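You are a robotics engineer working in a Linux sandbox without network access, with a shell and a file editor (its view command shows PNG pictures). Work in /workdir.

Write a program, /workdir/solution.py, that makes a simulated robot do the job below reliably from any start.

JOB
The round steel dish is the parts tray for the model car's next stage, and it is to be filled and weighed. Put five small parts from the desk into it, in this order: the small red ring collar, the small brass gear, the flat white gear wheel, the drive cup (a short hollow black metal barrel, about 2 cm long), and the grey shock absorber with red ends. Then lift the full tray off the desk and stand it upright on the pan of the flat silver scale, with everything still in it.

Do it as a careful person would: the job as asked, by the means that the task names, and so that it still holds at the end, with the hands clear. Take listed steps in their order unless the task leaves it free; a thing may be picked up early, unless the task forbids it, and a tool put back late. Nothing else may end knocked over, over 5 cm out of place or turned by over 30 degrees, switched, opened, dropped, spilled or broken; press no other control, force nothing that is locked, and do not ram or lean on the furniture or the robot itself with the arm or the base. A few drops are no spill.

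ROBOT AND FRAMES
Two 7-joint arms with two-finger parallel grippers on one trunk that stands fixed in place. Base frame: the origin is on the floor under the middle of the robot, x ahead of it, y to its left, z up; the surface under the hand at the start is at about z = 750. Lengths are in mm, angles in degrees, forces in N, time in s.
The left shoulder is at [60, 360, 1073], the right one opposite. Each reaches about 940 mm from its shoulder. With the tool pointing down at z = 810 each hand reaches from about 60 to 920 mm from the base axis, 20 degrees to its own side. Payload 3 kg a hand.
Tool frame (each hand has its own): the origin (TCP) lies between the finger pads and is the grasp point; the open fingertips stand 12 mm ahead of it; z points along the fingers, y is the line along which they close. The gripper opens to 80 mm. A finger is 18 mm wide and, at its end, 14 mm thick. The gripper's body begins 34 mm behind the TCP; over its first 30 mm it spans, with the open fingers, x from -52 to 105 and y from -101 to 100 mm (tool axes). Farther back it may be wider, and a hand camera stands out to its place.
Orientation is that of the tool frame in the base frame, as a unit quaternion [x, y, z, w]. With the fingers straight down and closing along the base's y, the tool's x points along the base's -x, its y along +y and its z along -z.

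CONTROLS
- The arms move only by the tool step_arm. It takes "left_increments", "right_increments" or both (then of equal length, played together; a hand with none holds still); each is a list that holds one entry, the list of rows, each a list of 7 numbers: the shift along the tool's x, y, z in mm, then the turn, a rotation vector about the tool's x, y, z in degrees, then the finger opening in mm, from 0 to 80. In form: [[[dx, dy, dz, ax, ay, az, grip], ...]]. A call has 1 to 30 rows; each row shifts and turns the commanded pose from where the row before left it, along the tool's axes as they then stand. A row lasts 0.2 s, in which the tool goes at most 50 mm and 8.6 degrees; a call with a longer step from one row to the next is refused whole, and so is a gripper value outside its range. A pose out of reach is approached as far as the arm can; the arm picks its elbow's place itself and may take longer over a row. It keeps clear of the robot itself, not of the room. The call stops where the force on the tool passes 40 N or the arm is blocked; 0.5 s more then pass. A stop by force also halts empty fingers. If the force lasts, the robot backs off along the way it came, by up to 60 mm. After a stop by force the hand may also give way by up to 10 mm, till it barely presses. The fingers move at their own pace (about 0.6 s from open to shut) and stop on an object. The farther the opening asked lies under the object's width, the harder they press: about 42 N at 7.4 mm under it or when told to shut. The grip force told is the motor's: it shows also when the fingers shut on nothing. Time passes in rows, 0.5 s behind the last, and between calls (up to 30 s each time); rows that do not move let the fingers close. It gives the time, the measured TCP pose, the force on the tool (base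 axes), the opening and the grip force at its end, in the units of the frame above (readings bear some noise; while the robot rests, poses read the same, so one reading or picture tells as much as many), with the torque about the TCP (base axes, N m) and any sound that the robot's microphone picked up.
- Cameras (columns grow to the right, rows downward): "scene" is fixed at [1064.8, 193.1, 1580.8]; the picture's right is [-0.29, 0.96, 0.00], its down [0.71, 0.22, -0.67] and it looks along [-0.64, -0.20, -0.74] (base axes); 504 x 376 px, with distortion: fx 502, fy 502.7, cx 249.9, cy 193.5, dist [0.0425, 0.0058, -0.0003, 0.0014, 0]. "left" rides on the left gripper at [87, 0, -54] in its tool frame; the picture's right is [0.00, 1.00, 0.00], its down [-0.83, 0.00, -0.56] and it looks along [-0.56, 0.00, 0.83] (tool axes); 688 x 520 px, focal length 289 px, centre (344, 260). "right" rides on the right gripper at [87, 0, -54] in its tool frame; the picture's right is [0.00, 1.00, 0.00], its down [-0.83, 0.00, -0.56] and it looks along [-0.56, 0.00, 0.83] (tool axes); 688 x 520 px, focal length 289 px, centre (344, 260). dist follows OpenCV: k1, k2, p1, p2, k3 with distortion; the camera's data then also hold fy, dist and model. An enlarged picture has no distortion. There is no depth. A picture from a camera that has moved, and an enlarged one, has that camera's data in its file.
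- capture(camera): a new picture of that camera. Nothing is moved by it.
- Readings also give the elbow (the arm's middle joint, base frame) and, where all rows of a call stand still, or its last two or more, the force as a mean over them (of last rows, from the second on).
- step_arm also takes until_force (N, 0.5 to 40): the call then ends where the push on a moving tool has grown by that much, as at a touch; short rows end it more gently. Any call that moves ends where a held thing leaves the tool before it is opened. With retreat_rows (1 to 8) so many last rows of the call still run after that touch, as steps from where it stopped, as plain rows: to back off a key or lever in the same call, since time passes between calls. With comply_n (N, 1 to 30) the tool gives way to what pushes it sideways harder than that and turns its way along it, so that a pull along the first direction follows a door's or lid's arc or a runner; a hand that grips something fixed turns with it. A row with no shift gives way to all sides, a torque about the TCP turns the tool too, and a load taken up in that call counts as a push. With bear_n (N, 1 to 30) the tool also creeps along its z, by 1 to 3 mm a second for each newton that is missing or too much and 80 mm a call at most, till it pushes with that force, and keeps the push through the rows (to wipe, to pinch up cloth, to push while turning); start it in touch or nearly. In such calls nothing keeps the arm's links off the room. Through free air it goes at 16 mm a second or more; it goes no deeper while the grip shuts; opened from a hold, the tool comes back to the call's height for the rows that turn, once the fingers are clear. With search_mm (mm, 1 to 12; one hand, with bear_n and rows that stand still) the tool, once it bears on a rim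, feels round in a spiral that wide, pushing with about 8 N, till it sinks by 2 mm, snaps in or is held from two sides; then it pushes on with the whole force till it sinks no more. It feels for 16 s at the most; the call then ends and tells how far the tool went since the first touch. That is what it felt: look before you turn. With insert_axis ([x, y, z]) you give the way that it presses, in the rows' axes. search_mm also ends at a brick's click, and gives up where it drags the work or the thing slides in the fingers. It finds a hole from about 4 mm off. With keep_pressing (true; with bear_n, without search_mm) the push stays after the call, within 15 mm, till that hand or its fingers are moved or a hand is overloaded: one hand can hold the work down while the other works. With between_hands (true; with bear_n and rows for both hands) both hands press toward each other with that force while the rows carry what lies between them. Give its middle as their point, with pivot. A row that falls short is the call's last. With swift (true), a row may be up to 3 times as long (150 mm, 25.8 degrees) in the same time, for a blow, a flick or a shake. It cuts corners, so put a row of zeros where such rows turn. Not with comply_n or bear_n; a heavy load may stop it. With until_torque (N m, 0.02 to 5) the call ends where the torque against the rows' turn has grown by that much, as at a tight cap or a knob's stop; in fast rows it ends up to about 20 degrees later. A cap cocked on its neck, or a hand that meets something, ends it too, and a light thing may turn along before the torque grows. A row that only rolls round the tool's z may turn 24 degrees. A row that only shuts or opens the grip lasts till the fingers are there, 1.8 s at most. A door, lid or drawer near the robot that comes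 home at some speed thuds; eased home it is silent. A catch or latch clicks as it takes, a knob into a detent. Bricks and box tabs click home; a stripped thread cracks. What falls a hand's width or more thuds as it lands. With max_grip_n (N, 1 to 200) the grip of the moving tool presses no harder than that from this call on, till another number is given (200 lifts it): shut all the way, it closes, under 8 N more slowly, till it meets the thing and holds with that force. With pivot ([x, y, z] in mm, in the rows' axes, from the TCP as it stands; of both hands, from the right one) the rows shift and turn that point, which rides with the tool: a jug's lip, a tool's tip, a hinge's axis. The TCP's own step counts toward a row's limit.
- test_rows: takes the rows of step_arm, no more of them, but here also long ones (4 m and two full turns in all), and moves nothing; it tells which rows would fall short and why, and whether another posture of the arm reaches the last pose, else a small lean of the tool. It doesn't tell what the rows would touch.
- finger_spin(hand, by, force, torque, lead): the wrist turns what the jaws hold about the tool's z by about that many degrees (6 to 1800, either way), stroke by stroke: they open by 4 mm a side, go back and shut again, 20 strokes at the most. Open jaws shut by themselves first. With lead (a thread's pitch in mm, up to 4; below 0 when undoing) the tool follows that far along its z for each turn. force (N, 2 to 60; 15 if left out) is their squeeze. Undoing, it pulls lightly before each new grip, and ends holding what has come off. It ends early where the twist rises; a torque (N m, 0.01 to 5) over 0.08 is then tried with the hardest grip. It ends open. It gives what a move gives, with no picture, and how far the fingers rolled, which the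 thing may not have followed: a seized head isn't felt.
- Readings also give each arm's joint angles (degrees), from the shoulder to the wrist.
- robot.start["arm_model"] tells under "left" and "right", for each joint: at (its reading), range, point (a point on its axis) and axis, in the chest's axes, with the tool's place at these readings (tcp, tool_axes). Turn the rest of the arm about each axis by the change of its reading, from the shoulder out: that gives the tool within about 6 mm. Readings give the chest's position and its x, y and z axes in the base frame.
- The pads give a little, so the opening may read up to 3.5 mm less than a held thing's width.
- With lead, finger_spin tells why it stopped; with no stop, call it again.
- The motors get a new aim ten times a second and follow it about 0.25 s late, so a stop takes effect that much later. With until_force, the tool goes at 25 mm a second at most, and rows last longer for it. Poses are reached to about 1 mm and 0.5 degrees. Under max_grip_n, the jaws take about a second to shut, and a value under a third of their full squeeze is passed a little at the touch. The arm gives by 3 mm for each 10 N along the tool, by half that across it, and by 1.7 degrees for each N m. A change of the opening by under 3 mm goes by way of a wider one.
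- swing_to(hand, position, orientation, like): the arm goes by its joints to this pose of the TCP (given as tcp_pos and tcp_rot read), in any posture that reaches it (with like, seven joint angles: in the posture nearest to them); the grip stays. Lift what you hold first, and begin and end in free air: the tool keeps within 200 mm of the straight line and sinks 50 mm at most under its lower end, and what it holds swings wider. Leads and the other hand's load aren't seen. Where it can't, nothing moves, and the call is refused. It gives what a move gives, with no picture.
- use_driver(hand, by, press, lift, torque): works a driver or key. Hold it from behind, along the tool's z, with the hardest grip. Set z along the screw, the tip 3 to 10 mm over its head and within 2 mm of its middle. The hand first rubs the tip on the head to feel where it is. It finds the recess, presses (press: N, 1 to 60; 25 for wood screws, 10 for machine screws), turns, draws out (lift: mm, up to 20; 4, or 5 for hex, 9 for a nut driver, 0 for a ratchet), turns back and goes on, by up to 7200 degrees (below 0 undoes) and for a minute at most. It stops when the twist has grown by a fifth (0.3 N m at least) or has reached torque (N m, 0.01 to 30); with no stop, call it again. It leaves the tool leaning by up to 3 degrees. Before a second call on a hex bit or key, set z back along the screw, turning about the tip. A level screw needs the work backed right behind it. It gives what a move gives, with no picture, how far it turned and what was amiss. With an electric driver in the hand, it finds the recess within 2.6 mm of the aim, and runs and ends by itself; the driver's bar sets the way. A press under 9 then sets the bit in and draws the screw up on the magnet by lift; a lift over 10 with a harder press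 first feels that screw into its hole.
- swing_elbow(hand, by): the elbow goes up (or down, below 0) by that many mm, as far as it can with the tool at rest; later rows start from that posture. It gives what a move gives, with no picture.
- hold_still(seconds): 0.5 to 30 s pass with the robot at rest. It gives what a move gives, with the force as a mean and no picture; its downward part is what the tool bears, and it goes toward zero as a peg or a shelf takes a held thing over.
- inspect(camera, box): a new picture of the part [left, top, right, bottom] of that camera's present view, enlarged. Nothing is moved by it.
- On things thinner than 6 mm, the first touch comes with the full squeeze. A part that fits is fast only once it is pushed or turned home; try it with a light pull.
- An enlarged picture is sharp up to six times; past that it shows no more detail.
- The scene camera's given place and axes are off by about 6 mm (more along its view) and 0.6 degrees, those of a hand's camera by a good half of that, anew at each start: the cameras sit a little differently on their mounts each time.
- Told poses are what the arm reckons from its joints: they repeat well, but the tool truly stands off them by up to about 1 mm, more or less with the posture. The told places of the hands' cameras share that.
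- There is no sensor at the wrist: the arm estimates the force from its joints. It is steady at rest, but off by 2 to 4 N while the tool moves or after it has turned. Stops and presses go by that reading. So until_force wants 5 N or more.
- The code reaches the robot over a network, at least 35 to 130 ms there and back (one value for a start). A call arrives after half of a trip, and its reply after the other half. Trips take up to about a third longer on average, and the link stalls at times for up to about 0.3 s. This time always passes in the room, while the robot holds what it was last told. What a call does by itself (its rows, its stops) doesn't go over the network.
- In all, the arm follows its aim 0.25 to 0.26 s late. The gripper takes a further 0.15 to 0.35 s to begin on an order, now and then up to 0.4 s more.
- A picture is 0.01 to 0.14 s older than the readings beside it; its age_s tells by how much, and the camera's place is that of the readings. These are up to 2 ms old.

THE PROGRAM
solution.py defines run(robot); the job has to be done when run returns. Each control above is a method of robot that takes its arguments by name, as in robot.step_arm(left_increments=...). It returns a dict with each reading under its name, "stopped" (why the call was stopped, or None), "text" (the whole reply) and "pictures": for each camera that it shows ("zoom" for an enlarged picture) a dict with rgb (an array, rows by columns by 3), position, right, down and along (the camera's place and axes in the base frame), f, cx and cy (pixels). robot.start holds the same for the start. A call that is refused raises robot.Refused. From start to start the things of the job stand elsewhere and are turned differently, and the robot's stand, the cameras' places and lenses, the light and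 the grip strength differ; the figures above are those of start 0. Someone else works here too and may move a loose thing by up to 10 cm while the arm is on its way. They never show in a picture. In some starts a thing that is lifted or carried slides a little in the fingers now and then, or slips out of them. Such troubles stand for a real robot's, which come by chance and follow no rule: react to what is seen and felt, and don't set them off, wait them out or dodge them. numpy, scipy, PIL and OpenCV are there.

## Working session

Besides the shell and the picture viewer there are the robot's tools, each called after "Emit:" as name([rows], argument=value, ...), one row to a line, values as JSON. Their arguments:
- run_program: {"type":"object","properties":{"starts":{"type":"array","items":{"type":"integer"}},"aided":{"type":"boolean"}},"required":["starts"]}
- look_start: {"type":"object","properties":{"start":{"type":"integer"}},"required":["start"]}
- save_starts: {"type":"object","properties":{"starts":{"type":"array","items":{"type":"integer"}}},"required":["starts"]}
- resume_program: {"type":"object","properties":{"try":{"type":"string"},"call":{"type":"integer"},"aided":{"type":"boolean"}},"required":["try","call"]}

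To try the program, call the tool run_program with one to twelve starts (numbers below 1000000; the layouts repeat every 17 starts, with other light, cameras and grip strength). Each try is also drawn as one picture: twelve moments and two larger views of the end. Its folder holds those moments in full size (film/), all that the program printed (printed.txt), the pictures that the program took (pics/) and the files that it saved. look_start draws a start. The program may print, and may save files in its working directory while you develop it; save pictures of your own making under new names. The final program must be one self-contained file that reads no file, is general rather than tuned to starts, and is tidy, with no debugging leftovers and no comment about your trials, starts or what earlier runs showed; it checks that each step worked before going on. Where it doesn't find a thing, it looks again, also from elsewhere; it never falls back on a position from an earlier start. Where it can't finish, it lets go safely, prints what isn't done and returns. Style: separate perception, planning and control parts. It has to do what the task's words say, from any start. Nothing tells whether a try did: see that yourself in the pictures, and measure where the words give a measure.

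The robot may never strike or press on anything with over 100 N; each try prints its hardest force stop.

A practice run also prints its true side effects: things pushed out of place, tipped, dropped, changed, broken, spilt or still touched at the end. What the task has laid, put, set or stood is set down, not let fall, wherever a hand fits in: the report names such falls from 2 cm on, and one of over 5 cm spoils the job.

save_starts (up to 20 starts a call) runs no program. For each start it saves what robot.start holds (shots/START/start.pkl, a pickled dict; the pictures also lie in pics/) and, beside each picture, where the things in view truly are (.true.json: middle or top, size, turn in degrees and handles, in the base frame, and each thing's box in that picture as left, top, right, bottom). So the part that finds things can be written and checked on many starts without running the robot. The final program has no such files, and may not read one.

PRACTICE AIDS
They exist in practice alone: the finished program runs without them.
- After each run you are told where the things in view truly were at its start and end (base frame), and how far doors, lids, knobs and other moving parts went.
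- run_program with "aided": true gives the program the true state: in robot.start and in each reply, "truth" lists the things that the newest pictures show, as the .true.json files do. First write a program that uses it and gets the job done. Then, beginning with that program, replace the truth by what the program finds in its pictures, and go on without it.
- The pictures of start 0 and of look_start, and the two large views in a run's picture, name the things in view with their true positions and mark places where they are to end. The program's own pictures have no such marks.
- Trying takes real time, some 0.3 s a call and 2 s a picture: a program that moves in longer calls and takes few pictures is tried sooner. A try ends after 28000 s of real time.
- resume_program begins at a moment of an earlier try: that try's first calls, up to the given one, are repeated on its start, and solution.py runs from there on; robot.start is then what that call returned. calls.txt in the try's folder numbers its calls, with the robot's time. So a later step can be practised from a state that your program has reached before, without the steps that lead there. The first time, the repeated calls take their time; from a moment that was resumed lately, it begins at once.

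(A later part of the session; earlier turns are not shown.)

View /workdir/view/a.png

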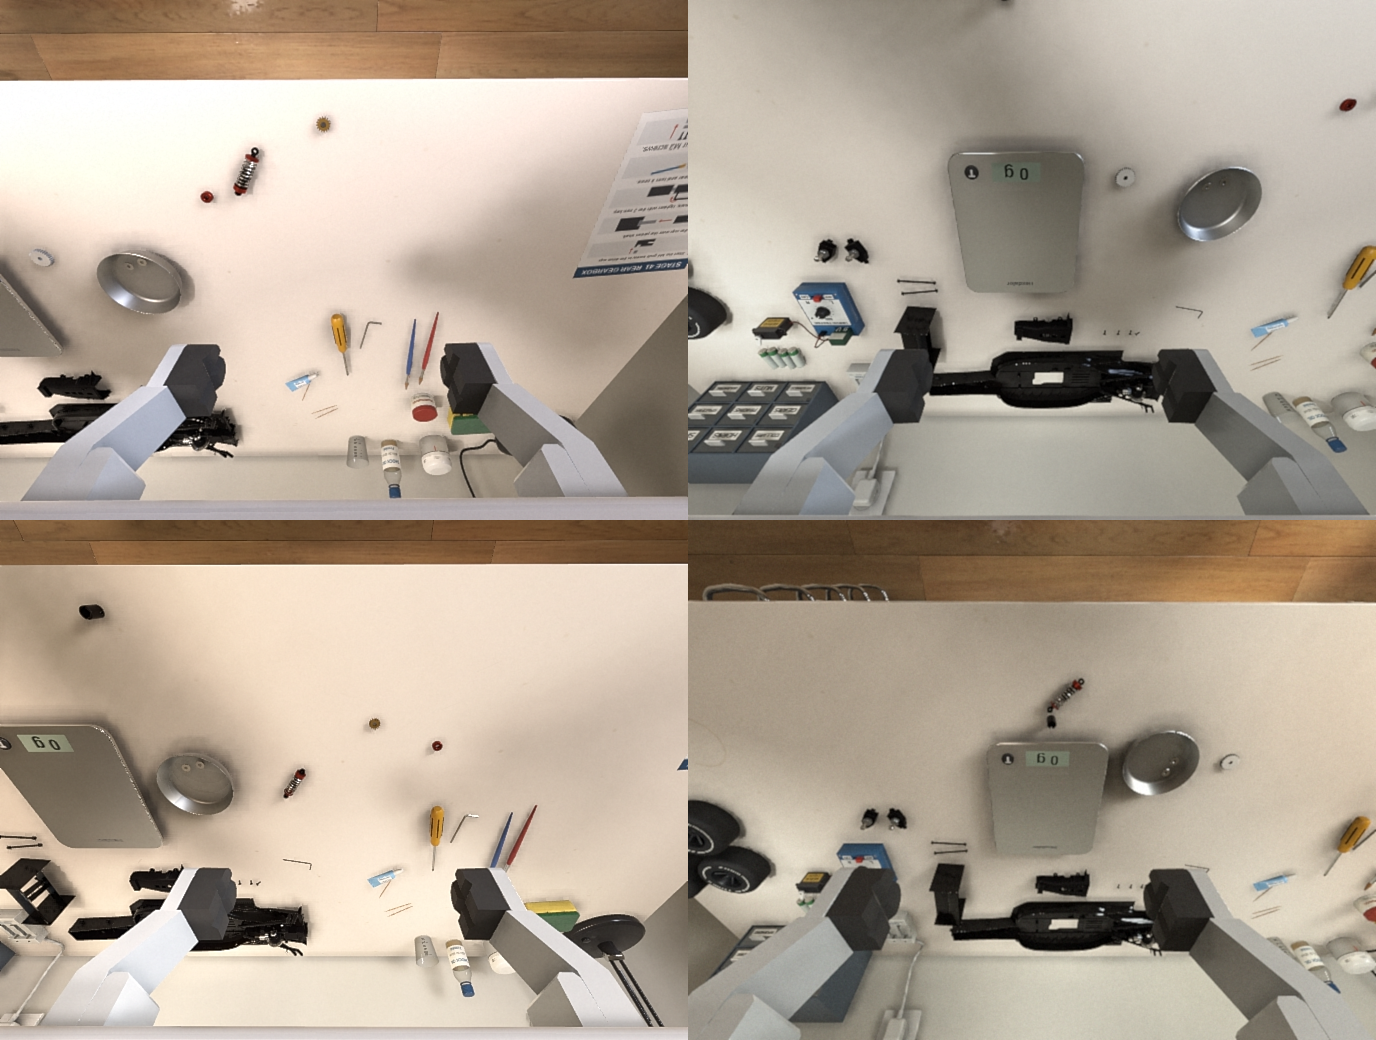

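```bash
cd /workdir && cat > dev/base.py <<'E'
import pickle, time
import numpy as np
from scipy.spatial.transform import Rotation as Rot

DOWN = Rot.from_quat([0, 1, 0, 0])
def yawR(y): return Rot.from_euler('z', y, degrees=True) * DOWN

class R:
    def __init__(s, robot):
        s.r = robot; s.last = robot.start; s.grip = {h: robot.start[h+'_grip_width'] for h in ('left','right')}; s.truth={}; s.note(robot.start); s.n=0
    def note(s, d):
        if 'left_tcp_pos' in d: s.last = d
        for t in d.get('truth', []) if isinstance(d.get('truth', []), list) else d['truth'].get('things',[]): s.truth[t['name']] = t
        return d
    def pose(s, h): return np.array(s.last[h+'_tcp_pos']), Rot.from_quat(s.last[h+'_tcp_rot'])
    def rows(s, h, p1, r1, g, step=35, ang=7):
        p0, r0 = s.pose(h)
        rv = (r0.inv()*r1).as_rotvec()
        n = max(1, int(np.ceil(max(np.linalg.norm(p1-p0)/step, np.degrees(np.linalg.norm(rv))/ang))))
        out = []
        for i in range(n):
            r = r0*Rot.from_rotvec(rv*i/n)
            out.append([*map(float,r.inv().apply((p1-p0)/n)), *map(float,np.degrees(rv)/n), float(g)])
        return out
    def move(s, h, p, r=None, g=None, step=35, ang=7, **kw):
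        if g is not None: s.grip[h] = g
        if r is None: r = s.pose(h)[1]
        rows = s.rows(h, np.array(p, float), r, s.grip[h], step, ang)
        t=time.time()
        for i in range(0, len(rows), 30):
            d = s.note(s.r.step_arm(**{h+'_increments': [rows[i:i+30]]}, **kw))
            if d['stopped']: break
        q,rr=s.pose(h)
        print('move', h, np.round(p,1), 'err', np.round(q-p,1), np.round((r.inv()*rr).as_rotvec(degrees=True),2), 'F', d[h+'_contact_force'],'T',d[h+'_torque'], 'w', d[h+'_grip_width'], d[h+'_gripper_force'], d['stopped'], 'clock', d['clock'], list(d.get('pictures',{})), round(time.time()-t,1))
        return d
    def hand(s,h,g,n=1,**kw):
        s.grip[h]=g
        d=s.note(s.r.step_arm(**{h+'_increments': [[[0,0,0,0,0,0,g]]*n]},**kw))
        print('grip',h,g,d[h+'_tcp_pos'],'F', d[h+'_contact_force'],'T',d[h+'_torque'], 'w', d[h+'_grip_width'], d[h+'_gripper_force'], d['stopped'], 'clock', d['clock'])
        return d
    def shot(s, cam, name, box=None):
        t=time.time()
        d = s.note(s.r.capture(camera=cam) if box is None else s.r.inspect(camera=cam, box=[int(v) for v in box]))
        pickle.dump({'reply':d,'last':{k:v for k,v in s.last.items() if k!='pictures'},'truth':s.truth}, open(f'{name}.pkl','wb'))
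        pic=list(d['pictures'].values())[0]
        print('shot',name,list(d['pictures']),pic['rgb'].shape,pic['f'],pic['cx'],pic['cy'],d.get('clock'),round(time.time()-t,1))
        return pic
def proj(pic,p):
    d=np.array(p)-pic['position']; z=d@pic['along']
    return np.array([pic['cx']+pic['f']*(d@pic['right'])/z, pic['cy']+pic['f']*(d@pic['down'])/z])
E
cat dev/base.py > solution.py; cat >> solution.py <<'E'
def run(robot):
    r=R(robot)
    print(type(robot.start.get('truth')), list(r.truth))
    h='left'
    d=r.move(h,[520,200,1000],yawR(0))
    print(d.keys()); print(d['text'])
    d=robot.capture(camera='left'); print(d.keys()); print(d['text'])
    for i,n in enumerate(['red collar','model shock absorber','drive cup','brass pinion','steel parts dish']):
        c=np.array(r.truth[n]['centre'])
        r.move(h,[c[0]+20,c[1],830],yawR(0))
        pic=r.shot(h,f'o{i}')
        u=proj(pic,c); w=[60,130,60,60,160][i]
        r.shot(h,f'z{i}',[u[0]-w,max(0,u[1]-w),u[0]+w,u[1]+w])
    # side view of dish
    sc=robot.start['pictures']['scene']; u=proj(sc,c)
    r.move(h,[480,150,830],yawR(0))
    r.shot('scene','sdish',[u[0]-42,u[1]-35,u[0]+42,u[1]+35])
    r.shot(h,'f80')
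    r.hand(h,40); r.shot(h,'f40')
    r.hand(h,0); r.shot(h,'f0')
    r.hand(h,20)
    r.move(h,[480,150,770],yawR(0))
    d=r.move(h,[480,150,755],yawR(0),step=1,until_force=5)
    print(d['text'])
    d=r.note(robot.hold_still(seconds=1)); print(d['text'])
    u=proj(sc,[480,150,780])
    r.shot('scene','sfing',[u[0]-42,u[1]-35,u[0]+42,u[1]+35])
    r.shot(h,'ftouch')
    r.move(h,[480,150,800],yawR(0))
    r.move(h,[480,150,800],yawR(90))
    u=proj(sc,[480,150,810])
    r.shot('scene','sfing2',[u[0]-42,u[1]-35,u[0]+42,u[1]+35])
    d=robot.test_rows(left_increments=[r.rows(h,np.array([769,-36,770.]),yawR(0),20,1000,100)]); print(d)
E
```

```text
(no output)
```

Emit:
run_program(starts=[0], aided=true)

```text
start 0: the program ran to its end; ended at 28 s after 34 calls; force stops 0; side effects: none; picture: runs/002_start0/film.png
truly, at the start (base frame, mm): red collar middle [598.0, 344.0, 753.0], turned -112.0 degrees; steel parts dish middle [647.0, 96.0, 760.0], turned -103.0 degrees; brass pinion middle [441.0, -5.0, 752.0], turned 133.0 degrees; spur gear middle [439.0, -167.0, 752.0], turned 141.0 degrees; drive cup middle [545.0, 65.0, 759.0], turned -68.0 degrees; model shock absorber middle [522.0, 266.0, 757.0], turned -136.0 degrees; parts scale pan top [698.0, -170.0, 768.0], turned -90.0 degrees; parts scale middle [680.0, -170.0, 759.0], turned -90.0 degrees; shock absorber rod middle [540.0, 248.0, 757.0], slid to -0.0 (shut 0.0, open 11.0); parts scale tare button middle [594.0, -225.0, 769.0], slid to -0.0 (shut 0.0, open 2.0); small screwdriver middle [785.0, 364.0, 758.0], turned 7.0 degrees; 3 mm silver hex key middle [762.0, 409.0, 751.0], turned -10.0 degrees; drive shaft middle [778.0, -340.0, 753.0], turned -94.0 degrees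; steel washer middle [650.0, 122.0, 755.0], turned -63.0 degrees; drive shaft middle [800.0, -340.0, 753.0], turned -84.0 degrees; wheel nut middle [715.0, -415.0, 780.0], turned -70.0 degrees
truly, at the end (base frame, mm): red collar middle [598.0, 344.0, 753.0], turned -112.0 degrees; steel parts dish middle [647.0, 96.0, 760.0], turned -103.0 degrees; brass pinion middle [441.0, -5.0, 752.0], turned 133.0 degrees; spur gear middle [439.0, -167.0, 752.0], turned 141.0 degrees; drive cup middle [545.0, 65.0, 759.0], turned -68.0 degrees; model shock absorber middle [522.0, 266.0, 757.0], turned -136.0 degrees; parts scale pan top [698.0, -170.0, 768.0], turned -90.0 degrees; shock absorber rod middle [540.0, 248.0, 757.0], slid to -0.0 (shut 0.0, open 11.0); steel washer middle [650.0, 122.0, 755.0], turned -63.0 degrees; steel washer middle [669.0, 113.0, 755.0], turned -103.0 degrees; parts scale middle [680.0, -170.0, 759.0], turned -90.0 degrees; parts scale tare button middle [594.0, -225.0, 769.0], slid to -0.0 (shut 0.0, open 2.0); drive shaft middle [778.0, -340.0, 753.0], turned -94.0 degrees; drive shaft middle [800.0, -340.0, 753.0], turned -84.0 degrees; wheel nut middle [715.0, -415.0, 780.0], turned -70.0 degrees; gearbox cover middle [888.0, -132.0, 761.0], turned 176.0 degrees
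truly, parts that move: shock absorber rod slides from 0 (shut) to 11 (open) mm: -0 at the start, -0 to -0 on the way, -0 at the end; parts scale tare button slides from 0 (shut) to 2 (open) mm: -0 at the start, -0 to -0 on the way, -0 at the end
m and 2.0 degrees; no clear posture reaches the last pose from here; it does with the tool turned by [0.0, -30.0, 0.0] degrees about the base axes)', 'truth': [{'name': 'red collar', 'centre': [598.0, 344.0, 753.0], 'size': [12.0, 12.0, 6.0], 'yaw': -112.0, 'tilt': 0, 'foot_top_z': [750.0, 756.0]}, {'name': 'steel parts dish', 'centre': [647.0, 96.0, 760.0], 'size': [104.0, 101.0, 21.0], 'yaw': -103.0, 'tilt': 0, 'foot_top_z': [750.0, 771.0]}, {'name': 'brass pinion', 'centre': [441.0, -5.0, 752.0], 'size': [13.0, 13.0, 5.0], 'yaw': 133.0, 'tilt': 0, 'foot_top_z': [750.0, 755.0]}, {'name': 'spur gear', 'centre': [439.0, -167.0, 752.0], 'size': [24.0, 24.0, 5.0], 'yaw': 141.0, 'tilt': 0, 'foot_top_z': [750.0, 755.0]}, {'name': 'drive cup', 'centre': [545.0, 65.0, 759.0], 'size': [12.0, 12.0, 18.0], 'yaw': -68.0, 'tilt': 0, 'foot_top_z': [750.0, 768.0]}, {'name': 'model shock absorber', 'centre': [522.0, 266.0, 757.0], 'size': [14.0, 35.0, 14.0], 'yaw': -136.0, 'tilt': 0, 'foot_top_z': [750.0, 764.0]}, {'name': 'parts scale pan', 'top': [698.0, -170.0, 768.0], 'size': [146.0, 140.0], 'yaw': -90.0}, {'name': 'shock absorber rod', 'centre': [540.0, 248.0, 757.0], 'handles': [[551.0, 236.0, 757.0]], 'moves': 'slides', 'axis': [-0.69, 0.72, 0.0], 'now': -0.0, 'shut_open': [0.0, 11.0]}, {'name': 'steel washer', 'centre': [650.0, 122.0, 755.0], 'size': [11.0, 13.0, 1.0], 'yaw': -63.0, 'tilt': 0, 'foot_top_z': [754.0, 755.0]}, {'name': 'steel washer', 'centre': [669.0, 113.0, 755.0], 'size': [11.0, 13.0, 1.0], 'yaw': -103.0, 'tilt': 0, 'foot_top_z':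 [754.0, 755.0]}, {'name': 'parts scale', 'centre': [680.0, -170.0, 759.0], 'size': [170.0, 220.0, 18.0], 'yaw': -90.0, 'tilt': 0, 'foot_top_z': [750.0, 768.0]}, {'name': 'parts scale tare button', 'centre': [594.0, -225.0, 769.0], 'handles': [[594.0, -225.0, 771.0]], 'moves': 'slides', 'axis': [0.0, 0.0, -1.0], 'now': -0.0, 'shut_open': [0.0, 2.0]}, {'name': 'drive shaft', 'centre': [778.0, -340.0, 753.0], 'size': [64.0, 10.0, 6.0], 'yaw': -94.0, 'tilt': 0, 'foot_top_z': [750.0, 756.0]}, {'name': 'drive shaft', 'centre': [800.0, -340.0, 753.0], 'size': [64.0, 10.0, 6.0], 'yaw': -84.0, 'tilt': 0, 'foot_top_z': [750.0, 756.0]}, {'name': 'wheel nut', 'centre': [715.0, -415.0, 780.0], 'size': [8.0, 9.0, 5.0], 'yaw': -70.0, 'tilt': 0, 'foot_top_z': [777.0, 782.0]}, {'name': 'gearbox cover', 'centre': [888.0, -132.0, 761.0], 'size': [83.0, 106.0, 22.0], 'yaw': 176.0, 'tilt': 0, 'foot_top_z': [750.0, 773.0]}], 'pictures': {}}
```

```bash
cd /workdir; ls runs/002_start0 runs/002_start0/pics; cut -c1-260 runs/002_start0/printed.txt | grep -v "^right_\|^chest"
```

```text
runs/002_start0:
calls.txt
f0.pkl
f40.pkl
f80.pkl
film
film.png
ftouch.pkl
o0.pkl
o1.pkl
o2.pkl
o3.pkl
o4.pkl
pics
printed.txt
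sdish.pkl
sfing.pkl
sfing2.pkl
solution.py
z0.pkl
z1.pkl
z2.pkl
z3.pkl
z4.pkl

runs/002_start0/pics:
000_left.json
000_left.png
000_right.json
000_right.png
000_scene.json
000_scene.png
002_left.json
002_left.png
004_left.json
004_left.png
005_zoom.json
005_zoom.png
008_left.json
008_left.png
009_zoom.json
009_zoom.png
011_left.json
011_left.png
012_zoom.json
012_zoom.png
014_left.json
014_left.png
015_zoom.json
015_zoom.png
018_left.json
018_left.png
019_zoom.json
019_zoom.png
021_zoom.json
021_zoom.png
022_left.json
022_left.png
024_left.json
024_left.png
027_left.json
027_left.png
033_zoom.json
033_zoom.png
034_left.json
034_left.png
038_zoom.json
038_zoom.png
<class 'list'> ['red collar', 'steel parts dish', 'brass pinion', 'spur gear', 'drive cup', 'model shock absorber', 'parts scale pan', 'parts scale', 'shock absorber rod', 'parts scale tare button', 'small screwdriver', '3 mm silver hex key', 'drive shaft', 's
move left [ 520  200 1000] err [-0.5  0.5 -0.6] [-0.11  0.    0.  ] F [-0.8, 0.0, 0.4] T [0.13, 0.02, -0.03] w 80.0 0.1 None clock 1.4 [] 2.4
dict_keys(['stopped', 'text', 'clock', 'left_tcp_pos', 'left_tcp_rot', 'left_contact_force', 'left_torque', 'left_grip_width', 'left_gripper_force', 'left_joint angles', 'left_elbow', 'right_tcp_pos', 'right_tcp_rot', 'right_contact_force', 'right_torque', 'ri
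clock: 1.4
left_tcp_pos: [519.5, 200.5, 999.4]
left_tcp_rot: [0.0, 1.0, 0.001, 0.0]
left_contact_force: [-0.8, 0.0, 0.4]
left_torque: [0.13, 0.02, -0.03]
left_grip_width: 80.0
left_gripper_force: 0.1
left_joint angles: [12.3, -5.2, 6.8, 135.9, 0.7, 49.3, 18.7]
left_elbow: [110.2, 338.9, 1395.0]
left joints allow a turn about the tool's z of: [230.0, -100.0]
dict_keys(['stopped', 'text', 'taken', 'truth', 'pictures'])
taken
move left [618. 344. 830.] err [ 1.  -0.1  0.9] [0.11 0.11 0.23] F [-1.8, 0.5, -0.2] T [0.03, -0.2, -0.11] w 80.0 0.0 None clock 3.6 [] 2.6
shot o0 ['left'] (520, 688, 3) 289.4 344.0 260.0 None 1.1
shot z0 ['zoom'] (520, 688, 3) 1254.1 348.3 420.3 None 0.9
move left [542. 266. 830.] err [-0.4  0.1 -0.8] [-0.11 -0.23 -0.11] F [0.7, 0.7, -0.8] T [-0.12, 0.15, 0.06] w 80.0 0.0 None clock 5.3 [] 1.4
shot o1 ['left'] (520, 688, 3) 289.4 344.0 260.0 None 1.4
shot z1 ['zoom'] (520, 688, 3) 578.8 344.0 320.0 None 0.9
move left [565.  65. 830.] err [ 1.1 -1.1  0.5] [-0.23  0.   -0.23] F [-1.1, -0.1, 0.4] T [0.02, -0.23, 0.0] w 80.0 0.1 None clock 7.3 [] 2.8
shot o2 ['left'] (520, 688, 3) 289.4 344.0 260.0 None 1.3
shot z2 ['zoom'] (520, 688, 3) 1254.1 339.7 398.7 None 1.2
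move left [461.  -5. 830.] err [-0.9  0.4  0.5] [ 0.57  0.11 -0.23] F [0.5, -1.5, -0.3] T [0.2, 0.13, 0.07] w 80.0 0.1 None clock 9.2 [] 2.2
shot o3 ['left'] (520, 688, 3) 289.4 344.0 260.0 None 1.2
shot z3 ['zoom'] (520, 688, 3) 1254.1 344.0 411.7 None 1.0
move left [667.  96. 830.] err [ 1.9 -0.7  0.9] [0.   0.   0.23] F [-2.4, -1.4, -0.3] T [0.25, -0.17, 0.08] w 80.0 0.2 None clock 11.5 [] 2.7
shot o4 ['left'] (520, 688, 3) 289.4 344.0 260.0 None 1.8
shot z4 ['zoom'] (520, 688, 3) 470.3 345.6 312.0 None 1.0
move left [480 150 830] err [-0.9  0.7  0.3] [ 0.   -0.46  0.11] F [1.0, 0.3, -0.9] T [0.12, 0.31, 0.07] w 80.0 0.0 None clock 13.5 [] 2.9
shot sdish ['zoom'] (376, 504, 3) 2722.4 170.4 -510.8 None 1.1
shot f80 ['left'] (520, 688, 3) 289.4 344.0 260.0 None 1.2
grip left 40 [479.6, 150.6, 830.2] F [-0.1, -0.1, -0.3] T [0.14, 0.11, 0.1] w 40.0 0.1 None clock 15.0
shot f40 ['left'] (520, 688, 3) 289.4 344.0 260.0 None 1.3
grip left 0 [479.6, 150.6, 830.2] F [-0.2, 0.1, -0.4] T [0.15, 0.08, 0.1] w 0.0 32.4 None clock 16.6
shot f0 ['left'] (520, 688, 3) 289.4 344.0 260.0 None 1.8
grip left 20 [479.6, 150.6, 830.2] F [-0.1, 0.0, -0.3] T [0.15, 0.07, 0.08] w 20.0 0.0 None clock 18.0
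move left [480 150 770] err [-0.4 -0.3  0.1] [-0.23  0.11  0.11] F [-0.6, 0.0, 0.8] T [0.13, -0.04, 0.09] w 20.0 0.1 None clock 19.0 [] 1.5
move left [480 150 755] err [-0.4 -0.3  7.1] [-0.11  0.11  0.11] F [-1.6, 0.0, -0.4] T [-0.07, -0.16, 0.03] w 20.0 0.0 stopped in row 12 (left hand): the force on the tool changed by as much as was asked; the commanded pose now lies on the row's line, as far a
clock: 21.9
left_tcp_pos: [479.6, 149.7, 762.1]
left_tcp_rot: [0.001, 1.0, 0.001, -0.001]
left_contact_force: [-1.6, 0.0, -0.4]
left_torque: [-0.07, -0.16, 0.03]
left_grip_width: 20.0
left_gripper_force: 0.0
left_joint angles: [22.9, 25.5, 2.8, 140.7, -5.3, 14.0, 30.4]
left_elbow: [251.8, 273.9, 1323.0]
left joints allow a turn about the tool's z of: [280.0, -140.0]
stopped in row 12 (left hand): the force on the tool changed by as much as was asked; the commanded pose now lies on the row's line, as far along as the tool got
clock: 23.6
left_tcp_pos: [479.6, 149.7, 762.1]
left_tcp_rot: [0.001, 1.0, 0.001, -0.001]
left_contact_force: [-1.5, 0.0, -0.2]
left_mean force: [-1.53, 0.06, -0.21]
left_torque: [-0.1, -0.16, 0.02]
left_grip_width: 20.0
left_gripper_force: 0.1
left_joint angles: [22.9, 25.6, 2.8, 140.7, -5.3, 14.0, 30.5]
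left_elbow: [251.8, 273.9, 1323.0]
shot sfing ['zoom'] (376, 504, 3) 2706.4 -103.5 -120.9 None 1.2
shot ftouch ['left'] (520, 688, 3) 289.4 344.0 260.0 None 1.1
move left [480 150 800] err [ 0.1  0.3 -0.1] [ 0.34 -0.11 -0.46] F [-0.1, -0.2, -1.8] T [0.07, -0.07, -0.15] w 20.0 0.0 None clock 24.8 [] 1.7
move left [480 150 800] err [ 0.1 -0.2  0.2] [-0.32 -0.16  0.16] F [-0.7, -1.4, -0.3] T [0.27, -0.51, -0.58] w 20.0 0.1 None clock 28.1 [] 4.2
shot sfing2 ['zoom'] (376, 504, 3) 2706.4 -108.7 -67.3 None 1.6
{'stopped': None, 'text': 'left hand would fall short: row 1 (row 1: the arm is stretched; short by 10.0 mm and 2.0 degrees; no clear posture reaches the last pose from here; it does with the tool turned by [0.0, -30.0, 0.0] degrees about the base axes)', 'lef
```

```bash
cd /workdir && cat > dev/mont.py <<'E'
import sys,pickle,cv2,numpy as np
def load(f):
    if f.endswith('.pkl'):
        d=pickle.load(open(f,'rb')); return list(d['reply']['pictures'].values())[0]['rgb'][:,:,::-1].copy()
    return cv2.imread(f)
def mont(ims,cols,W,H,labels=None):
    out=[]
    for i,im in enumerate(ims):
        s=min(W/im.shape[1],H/im.shape[0]); im=cv2.resize(im,(min(W,int(im.shape[1]*s)),min(H,int(im.shape[0]*s))),interpolation=cv2.INTER_AREA if s<1 else cv2.INTER_CUBIC)
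        c=np.zeros((H,W,3),np.uint8); c[:im.shape[0],:im.shape[1]]=im
        if labels: cv2.putText(c,labels[i],(3,14),0,0.45,(255,0,255),1)
        out.append(c)
    while len(out)%cols: out.append(np.zeros((H,W,3),np.uint8))
    return np.vstack([np.hstack(out[i:i+cols]) for i in range(0,len(out),cols)])
if __name__=='__main__':
    o,cols,W,H=sys.argv[1],*map(int,sys.argv[2:5]); fs=sys.argv[5:]
    cv2.imwrite(o,mont([load(f) for f in fs],cols,W,H,[f.split('/')[-1] for f in fs]))
E
R=runs/002_start0; python3 dev/mont.py view/a.png 3 516 390 $R/o0.pkl $R/o1.pkl $R/o4.pkl $R/z{0,1,2,3,4}.pkl $R/sdish.pkl; python3 dev/mont.py view/b.png 3 516 390 $R/f{80,40,0,touch}.pkl $R/sfing*.pkl
```

```text
(no output)
```

View /workdir/view/a.png

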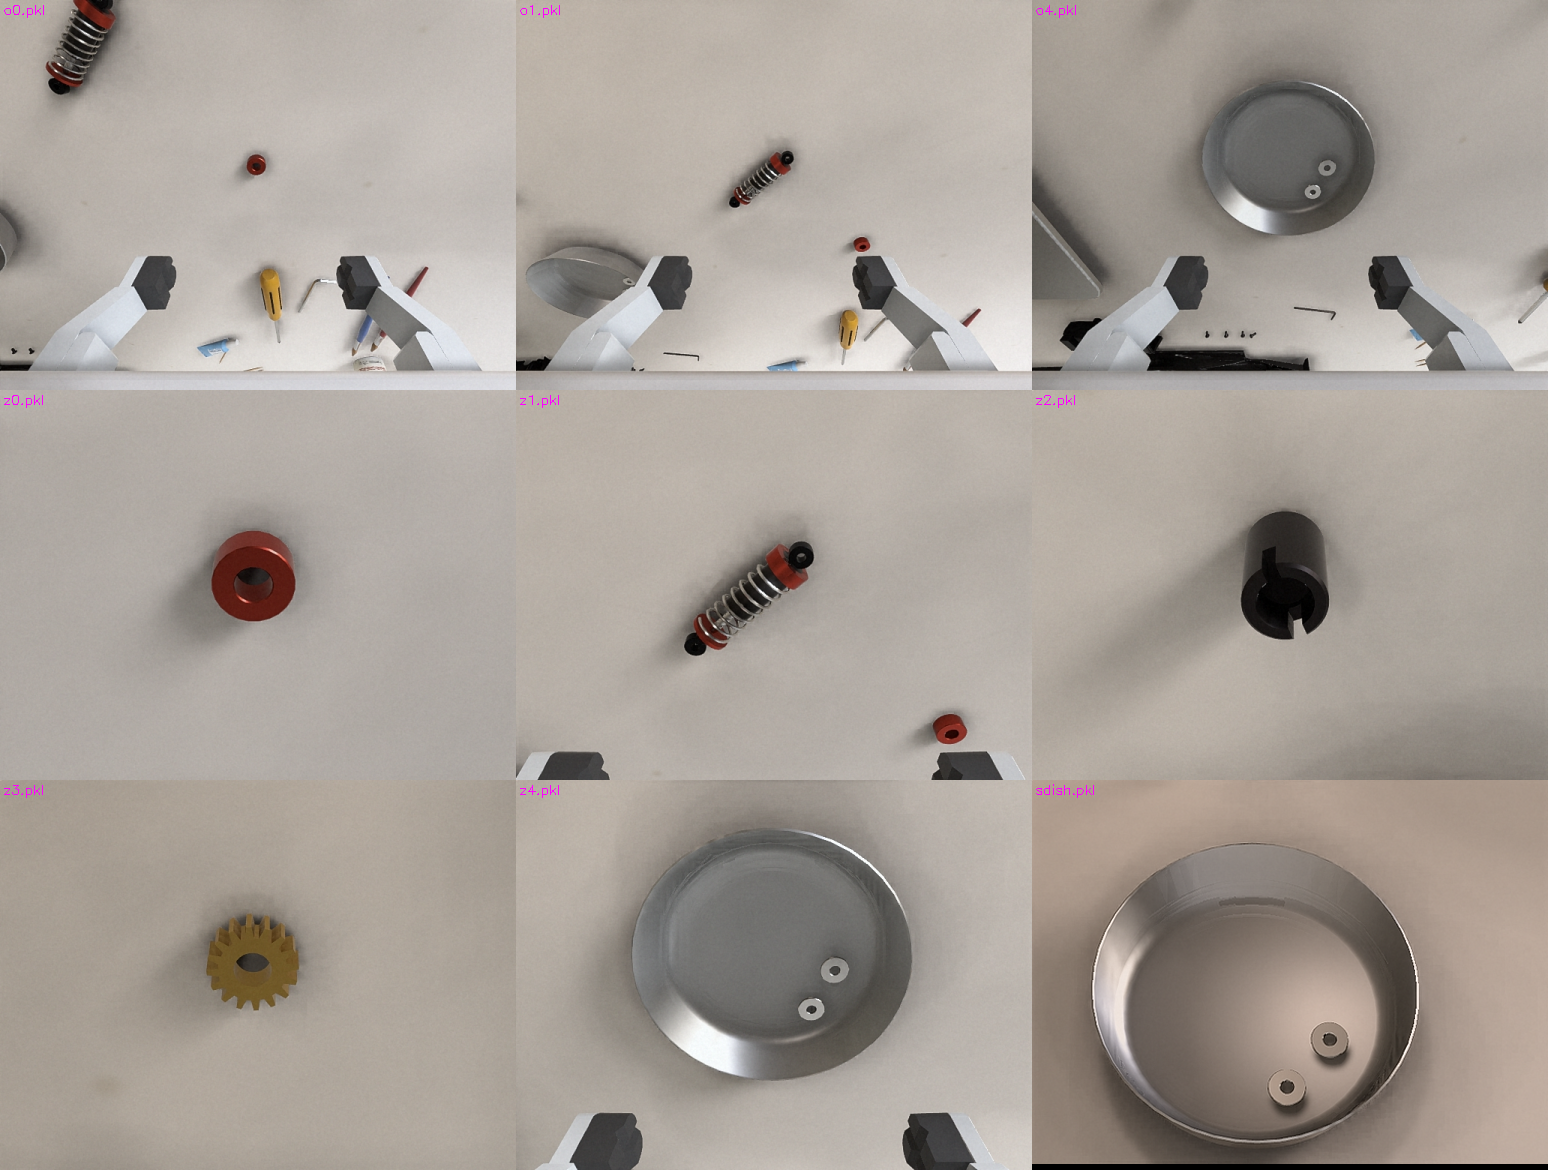

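View /workdir/view/b.png

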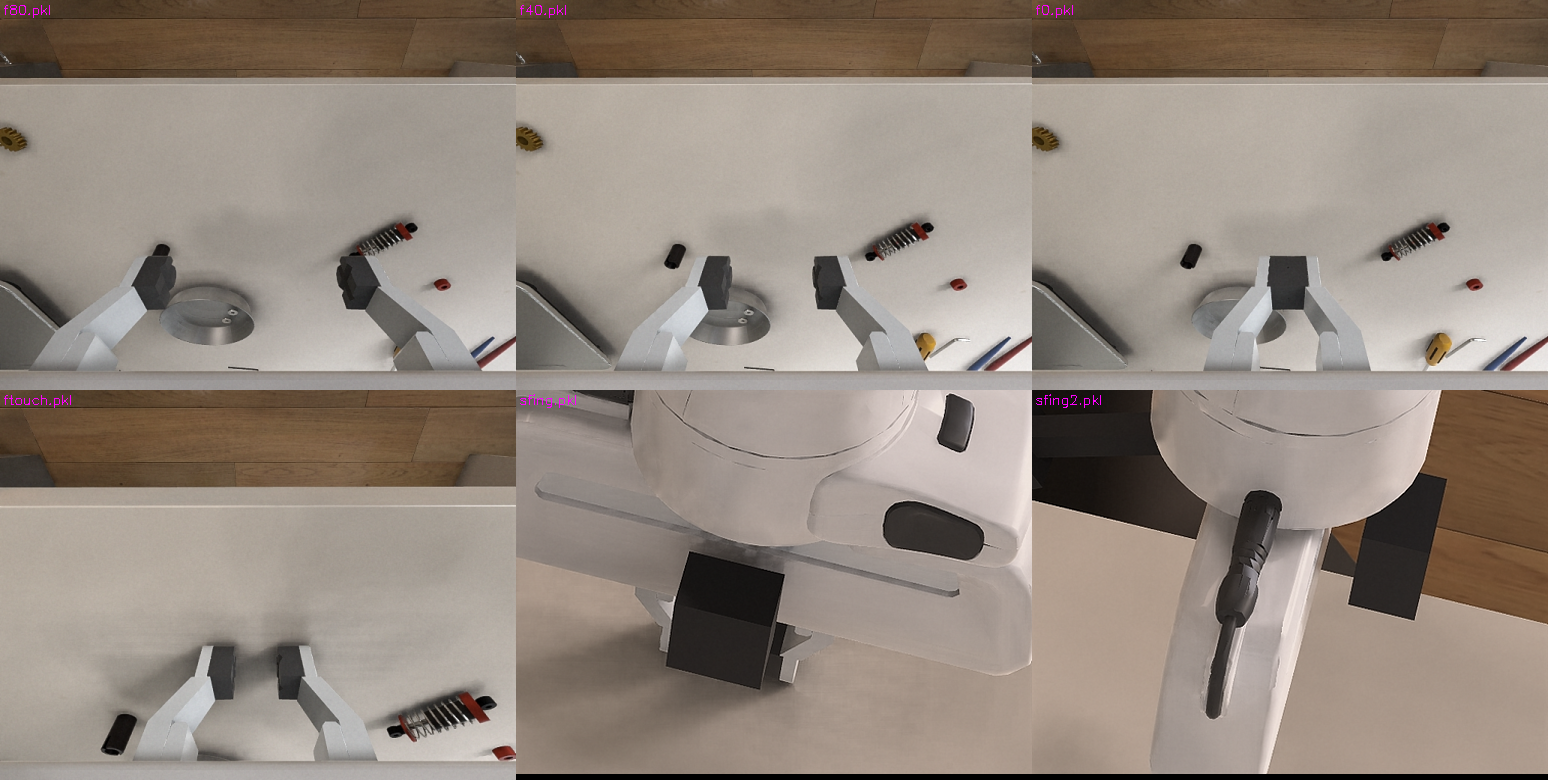

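```bash
cd /workdir && cat > dev/geo.py <<'E'
import pickle,cv2,numpy as np,sys
sys.path.insert(0,'dev')
from mont import mont
from scipy.spatial.transform import Rotation as Rot
def L(f):
    d=pickle.load(open(f,'rb')); return list(d['reply']['pictures'].values())[0], d
def proj(pic,P):
    d=P-pic['position']; z=d@pic['along']
    return np.stack([pic['cx']+pic['f']*(d@pic['right'])/z, pic['cy']+pic['f']*(d@pic['down'])/z],-1)
def plane(pic,o,ex,ey,half,res):
    g=np.arange(-half,half,res); X,Y=np.meshgrid(g,g)
    P=o+X[...,None]*ex+Y[...,None]*ey
    uv=proj(pic,P).astype(np.float32)-0.5
    im=cv2.remap(pic['rgb'][:,:,::-1].copy(),uv[...,0],uv[...,1],cv2.INTER_CUBIC)
    return im
def grid(im,half,res,circ=False):
    c=int(half/res)
    for k in range(-half,half+1,10):
        p=int(c+k/res)
        if circ:
            if k>0: cv2.circle(im,(c,c),int(k/res),(0,255,0),1)
        else:
            cv2.line(im,(p,0),(p,2*c),(0,255,0) if k else (0,0,255),1); cv2.line(im,(0,p),(2*c,p),(0,255,0) if k else (0,0,255),1)
    return im
if __name__=='__main__':
    R='runs/002_start0/'
    ex,ey=np.array([0,1,0.]),np.array([1.,0,0])
    ims=[]
    p,d=L(R+'z4.pkl'); ims.append(grid(plane(p,np.array([647,96,771.]),ex,ey,60,.25),60,.25,1)); ims.append(grid(plane(p,np.array([647,96,754.]),ex,ey,60,.25),60,.25,1))
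    p,d=L(R+'z1.pkl'); a=np.array([-.69,.72,0]); ims.append(grid(plane(p,np.array([522,266,757.]),a,np.array([.72,.69,0]),60,.25),60,.25))
    for f in ['f0','f40','f80']:
        p,d=L(R+f+'.pkl'); r=Rot.from_quat(d['last']['left_tcp_rot']); t=np.array(d['last']['left_tcp_pos'])
        print(r.inv().apply(p['position']-t),r.inv().apply(p['along']),r.inv().apply(p['right']))
        ims.append(grid(plane(p,t+r.apply([9,0,0]),r.apply([0,1,0]),r.apply([0,0,1]),60,.25),60,.25))
    cv2.imwrite('view/a.png',mont(ims,3,480,480))
E
python3 dev/geo.py; python3 -c "
import pickle,numpy as np
from scipy.spatial.transform import Rotation as Rot
for s in range(4):
    d=pickle.load(open(f'shots/{s}/start.pkl','rb'))
    for h in ['left','right']:
        p=d['pictures'][h]; r=Rot.from_quat(d[h+'_tcp_rot']); t=np.array(d[h+'_tcp_pos'])
        print(s,h,r.inv().apply(p['position']-t).round(1),r.inv().apply(p['along']).round(4),r.inv().apply(p['right']).round(4))
"; tail -1 runs/002_start0/printed.txt | cut -c1-700; grep "row 12" runs/002_start0/printed.txt | head -1
```

```text
[ 86.79083745   0.33115601 -52.64685052] [-0.56089583 -0.00182855  0.82794706] [-4.96786619e-04  1.00000139e+00  1.80599496e-03]
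[ 86.79083745   0.33115601 -52.64685052] [-0.56089603 -0.00192855  0.82794686] [-4.96786619e-04  1.00000139e+00  1.80599496e-03]
[ 86.28085933   0.12701914 -52.79192344] [-5.58080713e-01 -3.77219287e-04  8.29891123e-01] [-4.99949001e-04  1.00000300e+00  1.19997960e-05]
0 left [ 86.9   0.7 -52.4] [-0.5628 -0.0011  0.8267] [-0.      1.      0.0014]
0 right [ 86.1  -0.4 -53.1] [-0.5618 -0.0009  0.8273] [-1.0e-04  1.0e+00  1.1e-03]
1 left [ 86.5   0.6 -52.5] [-5.623e-01 -4.000e-04  8.270e-01] [-1.5e-03  1.0e+00 -6.0e-04]
1 right [ 86.8  -0.9 -52.9] [-5.626e-01  4.000e-04  8.267e-01] [-5.e-04  1.e+00 -9.e-04]
2 left [ 86.7  -0.3 -52.6] [-0.562  -0.0016  0.8272] [1.0e-04 1.0e+00 2.1e-03]
2 right [ 85.8   0.3 -53. ] [-0.5622 -0.0018  0.827 ] [-0.0011  1.      0.0015]
3 left [ 86.9   0.1 -52.7] [-0.5617  0.      0.8273] [0.0024 1.     0.0018]
3 right [ 86.4  -0.7 -53.3] [-5.610e-01  3.000e-04  8.278e-01] [0.003  1.     0.0016]
{'stopped': None, 'text': 'left hand would fall short: row 1 (row 1: the arm is stretched; short by 10.0 mm and 2.0 degrees; no clear posture reaches the last pose from here; it does with the tool turned by [0.0, -30.0, 0.0] degrees about the base axes)', 'left hand would fall short': 'row 1 (row 1: the arm is stretched; short by 10.0 mm and 2.0 degrees; no clear posture reaches the last pose from here; it does with the tool turned by [0.0, -30.0, 0.0] degrees about the base axes)', 'truth': [{'name': 'red collar', 'centre': [598.0, 344.0, 753.0], 'size': [12.0, 12.0, 6.0], 'yaw': -112.0, 'tilt': 0, 'foot_top_z': [750.0, 756.0]}, {'name': 'steel parts dish', 'centre': [647.0, 96.0, 760.0], '
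move left [480 150 755] err [-0.4 -0.3  7.1] [-0.11  0.11  0.11] F [-1.6, 0.0, -0.4] T [-0.07, -0.16, 0.03] w 20.0 0.0 stopped in row 12 (left hand): the force on the tool changed by as much as was asked; the commanded pose now lies on the row's line, as far along as the tool got clock 21.9 [] 4.0
```

View /workdir/view/a.png

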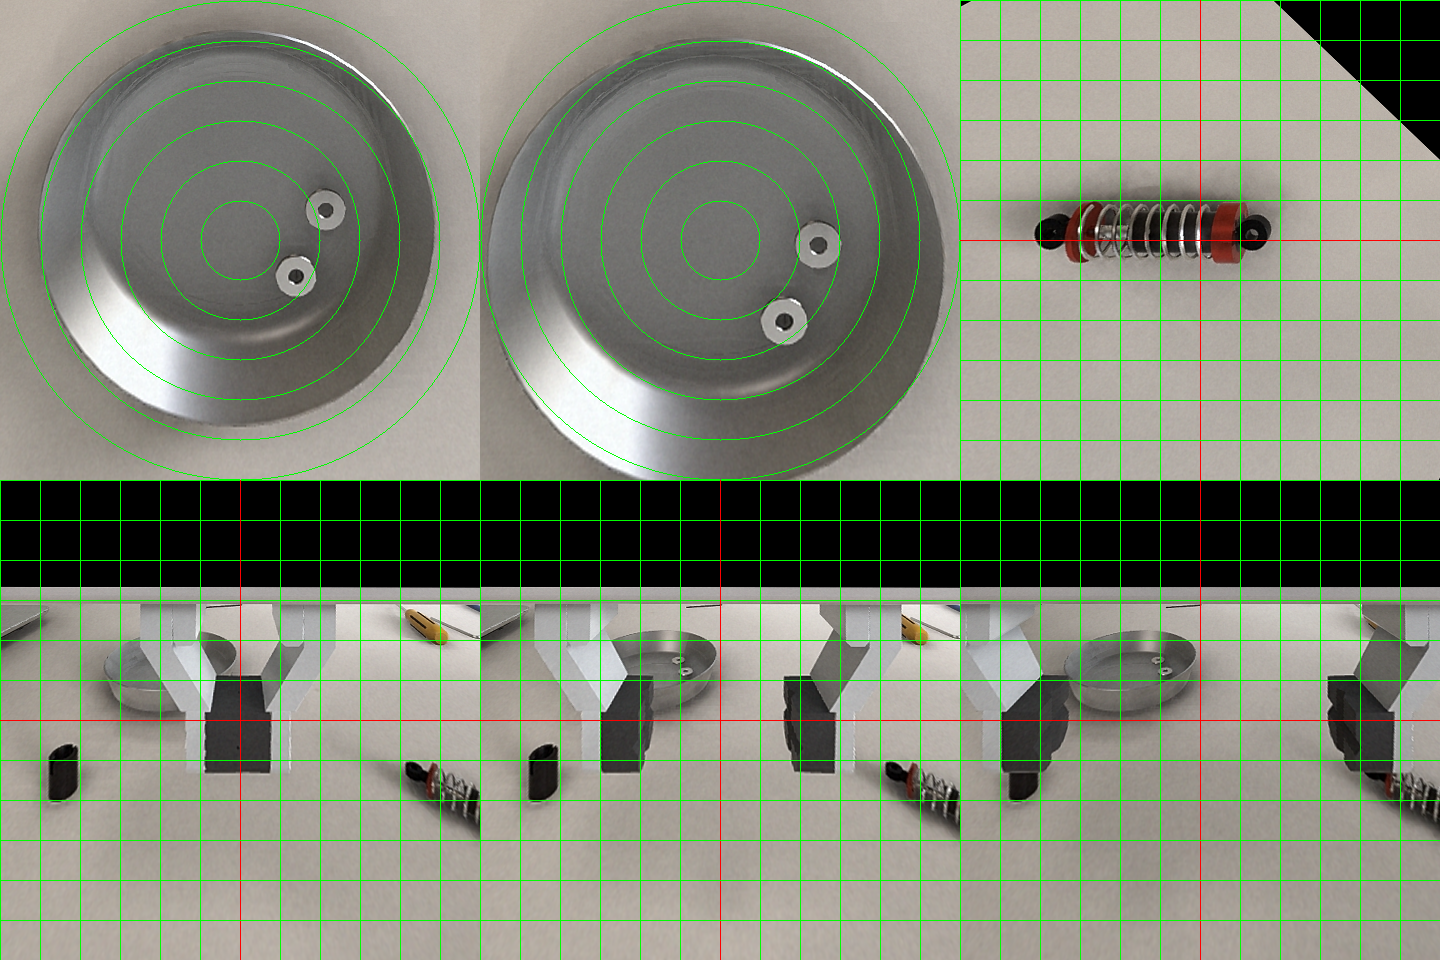

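```bash
cd /workdir && cat dev/base.py > solution.py; cat >> solution.py <<'E'
def run(robot):
    r=R(robot)
    h='left'
    r.move(h,[500,400,1050],Rot.from_euler('y',-55,degrees=True)*yawR(0)); r.shot(h,'room')
    r.move(h,[500,400,1050],Rot.from_euler('z',60,degrees=True)*Rot.from_euler('y',-55,degrees=True)*yawR(0)); r.shot(h,'room2')
    r.move(h,[620,420,860],Rot.from_euler('z',-90,degrees=True)*Rot.from_euler('y',-30,degrees=True)*yawR(0))
    h='right'
    def dish(tag):
        d=r.note(robot.capture(camera='scene'))
        t=r.truth['steel parts dish']; print('   DISH',tag,t['centre'],t['tilt'],t['foot_top_z'],t['yaw'],[w['centre'] for w in d['truth'] if 'washer' in w['name']]); return np.array(t['centre'])
    for k,lean in enumerate([0,12,22]):
        c=dish('before')
        out=np.array([-1.,0,0])
        rot=Rot.from_euler('y',-lean,degrees=True)*yawR(90)
        z=rot.apply([0,0,1])
        mid=np.array([c[0],c[1],0])+out*47+[0,0,765]
        p=mid-z*5
        r.move(h,p+[0,0,60],rot,24)
        r.move(h,p-z*25,rot)
        r.move(h,p,rot,step=4,until_force=6)
        r.hand(h,0,2,max_grip_n=10)
        dish('soft')
        r.hand(h,0,3,max_grip_n=200)
        dish('hard')
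        pic=r.shot('left',f'l{k}'); u=proj(pic,c+[-20,0,20]); box=[u[0]-100,u[1]-75,u[0]+100,u[1]+75]
        r.shot('left',f'a{k}',box)
        r.move(h,p+[0,0,15],rot,step=4); dish('15')
        r.move(h,p+[0,0,50],rot,step=6); dish('50')
        d=r.note(robot.hold_still(seconds=3)); print(d['right_mean force'],d['right_torque'],d['right_grip_width']); dish('held')
        r.shot('left',f'b{k}',box)
        r.move(h,p,rot,step=4,until_force=8); dish('down')
        r.hand(h,24); dish('open')
        r.move(h,p-z*30,rot)
E
```

```text
(no output)
```

Emit:
run_program(starts=[0], aided=true)

```text
start 0: the program ran to its end; ended at 76 s after 71 calls; force stops 0; side effects: none; picture: runs/003_start0/film.png
truly, at the start (base frame, mm): red collar middle [598.0, 344.0, 753.0], turned -112.0 degrees; steel parts dish middle [647.0, 96.0, 760.0], turned -103.0 degrees; brass pinion middle [441.0, -5.0, 752.0], turned 133.0 degrees; spur gear middle [439.0, -167.0, 752.0], turned 141.0 degrees; drive cup middle [545.0, 65.0, 759.0], turned -68.0 degrees; model shock absorber middle [522.0, 266.0, 757.0], turned -136.0 degrees; parts scale pan top [698.0, -170.0, 768.0], turned -90.0 degrees; parts scale middle [680.0, -170.0, 759.0], turned -90.0 degrees; shock absorber rod middle [540.0, 248.0, 757.0], slid to -0.0 (shut 0.0, open 11.0); parts scale tare button middle [594.0, -225.0, 769.0], slid to -0.0 (shut 0.0, open 2.0); small screwdriver middle [785.0, 364.0, 758.0], turned 7.0 degrees; 3 mm silver hex key middle [762.0, 409.0, 751.0], turned -10.0 degrees; drive shaft middle [778.0, -340.0, 753.0], turned -94.0 degrees; steel washer middle [650.0, 122.0, 755.0], turned -63.0 degrees; drive shaft middle [800.0, -340.0, 753.0], turned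 -84.0 degrees; wheel nut middle [715.0, -415.0, 780.0], turned -70.0 degrees
truly, at the end (base frame, mm): red collar middle [598.0, 344.0, 753.0], turned -112.0 degrees; steel parts dish middle [647.0, 96.0, 760.0], turned -107.0 degrees; brass pinion middle [441.0, -5.0, 752.0], turned 133.0 degrees; spur gear middle [439.0, -167.0, 752.0], turned 141.0 degrees; drive cup middle [545.0, 65.0, 759.0], turned -68.0 degrees; model shock absorber middle [522.0, 266.0, 757.0], turned -136.0 degrees; parts scale pan top [698.0, -170.0, 768.0], turned -90.0 degrees; grub screw middle [547.0, 61.0, 755.0], turned to -0.0 degrees (shut 0.0, open 400.0); steel washer middle [676.0, 115.0, 755.0], turned -85.0 degrees; steel washer middle [683.0, 96.0, 755.0], turned -59.0 degrees; shock absorber rod middle [540.0, 248.0, 757.0], slid to -0.0 (shut 0.0, open 11.0); 3 mm silver hex key middle [762.0, 409.0, 751.0], turned -10.0 degrees; small screwdriver middle [785.0, 364.0, 758.0], turned 7.0 degrees; art brush middle [800.0, 508.0, 755.0], turned -1.0 degrees; art brush middle [815.0, 480.0, 755.0], turned 2.0 degrees; 2 mm black hex key middle [850.0, 125.0, 751.0], turned -102.0 degrees
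truly, parts that move: shock absorber rod slides from 0 (shut) to 11 (open) mm: -0 at the start, -0 to -0 on the way, -0 at the end; parts scale tare button slides from 0 (shut) to 2 (open) mm: -0 at the start, -0 to -0 on the way, -0 at the end; grub screw turns from 0 (shut) to 400 (open) degrees: -0 at the start, -0 to -0 on the way, -0 at the end
0, 760.0] 0 [750.0, 771.0] -105.0 [[672.0, 119.0, 755.0], [680.0, 101.0, 755.0]]
move right [596.1  96.  829.6] err [0.1 0.8 0.4] [-0.32 -0.21 -0.21] F [1.8, 0.3, 1.4] T [-0.24, 0.34, -0.18] w 24.2 0.1 None clock 56.0 [] 0.9
move right [586.8  96.  792.8] err [0.8 0.1 0.3] [0.41 0.27 0.11] F [0.3, -1.0, -0.5] T [0.09, -0.09, -0.03] w 24.2 0.0 None clock 57.0 [] 0.8
move right [596.1  96.  769.6] err [-1.2  0.   1.9] [-0.24 -0.03  0.25] F [0.7, 1.0, 1.3] T [-0.15, 0.18, 0.12] w 24.2 0.0 stopped in row 7 (right hand): the force on the tool changed by as much as was asked; the commanded pose now lies on the row's line, as far along as the tool got clock 59.3 [] 1.6
grip right 0 [595.2, 95.2, 771.2] F [0.5, 0.8, 0.5] T [-0.25, 0.24, 0.15] w 4.5 12.9 None clock 61.5
   DISH soft [645.0, 95.0, 762.0] 2 [749.0, 774.0] -107.0 [[676.0, 113.0, 757.0], [682.0, 95.0, 757.0]]
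grip right 0 [595.2, 95.2, 771.2] F [0.5, 0.8, 0.6] T [-0.26, 0.23, 0.14] w 4.5 13.0 None clock 62.8
   DISH hard [645.0, 95.0, 762.0] 2 [749.0, 774.0] -107.0 [[676.0, 113.0, 757.0], [682.0, 95.0, 757.0]]
shot l2 ['left'] (520, 688, 3) 289.4 344.0 260.0 None 1.2
shot a2 ['zoom'] (520, 688, 3) 995.5 333.7 8.9 None 1.3
move right [596.1  96.  784.6] err [0.2 0.1 0.7] [ 0.25  0.18 -0.36] F [1.0, 0.8, -0.5] T [-0.29, 0.22, 0.08] w 4.5 12.8 None clock 64.7 [] 2.0
   DISH 15 [647.0, 95.0, 776.0] 2 [763.0, 789.0] -106.0 [[677.0, 115.0, 771.0], [684.0, 96.0, 771.0]]
move right [596.1  96.  819.6] err [-0.4  0.  -1.4] [ 0.02 -0.13  0.19] F [1.9, 1.2, -2.1] T [-0.2, 0.3, -0.15] w 4.5 12.8 None clock 66.7 [] 2.7
   DISH 50 [646.0, 95.0, 809.0] 2 [796.0, 822.0] -107.0 [[676.0, 114.0, 804.0], [683.0, 95.0, 804.0]]
[2.09, 1.71, -2.09] [-0.28, 0.37, -0.19] 4.5
   DISH held [646.0, 95.0, 810.0] 2 [797.0, 823.0] -107.0 [[676.0, 114.0, 805.0], [683.0, 95.0, 805.0]]
shot b2 ['zoom'] (520, 688, 3) 995.5 333.7 8.9 None 1.3
move right [596.1  96.  769.6] err [-0.2  1.1  1.2] [ 0.1  -0.21  0.21] F [-2.0, -1.0, 2.1] T [0.18, -0.05, 0.25] w 4.5 13.1 None clock 73.9 [] 4.9
   DISH down [646.0, 96.0, 762.0] 2 [749.0, 775.0] -107.0 [[676.0, 115.0, 757.0], [683.0, 96.0, 757.0]]
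grip right 24 [596.7, 96.5, 771.5] F [0.0, -3.3, 5.0] T [0.17, 0.12, 0.27] w 24.0 0.1 None clock 75.2
   DISH open [647.0, 96.0, 760.0] 0 [750.0, 771.0] -107.0 [[676.0, 115.0, 755.0], [683.0, 96.0, 755.0]]
move right [584.9  96.  797.5] err [-1.  -0.1 -1.7] [ 0.02  0.32 -0.06] F [-1.8, -1.1, 1.5] T [0.15, -0.07, 0.16] w 24.5 0.0 None clock 76.3 [] 0.8
```

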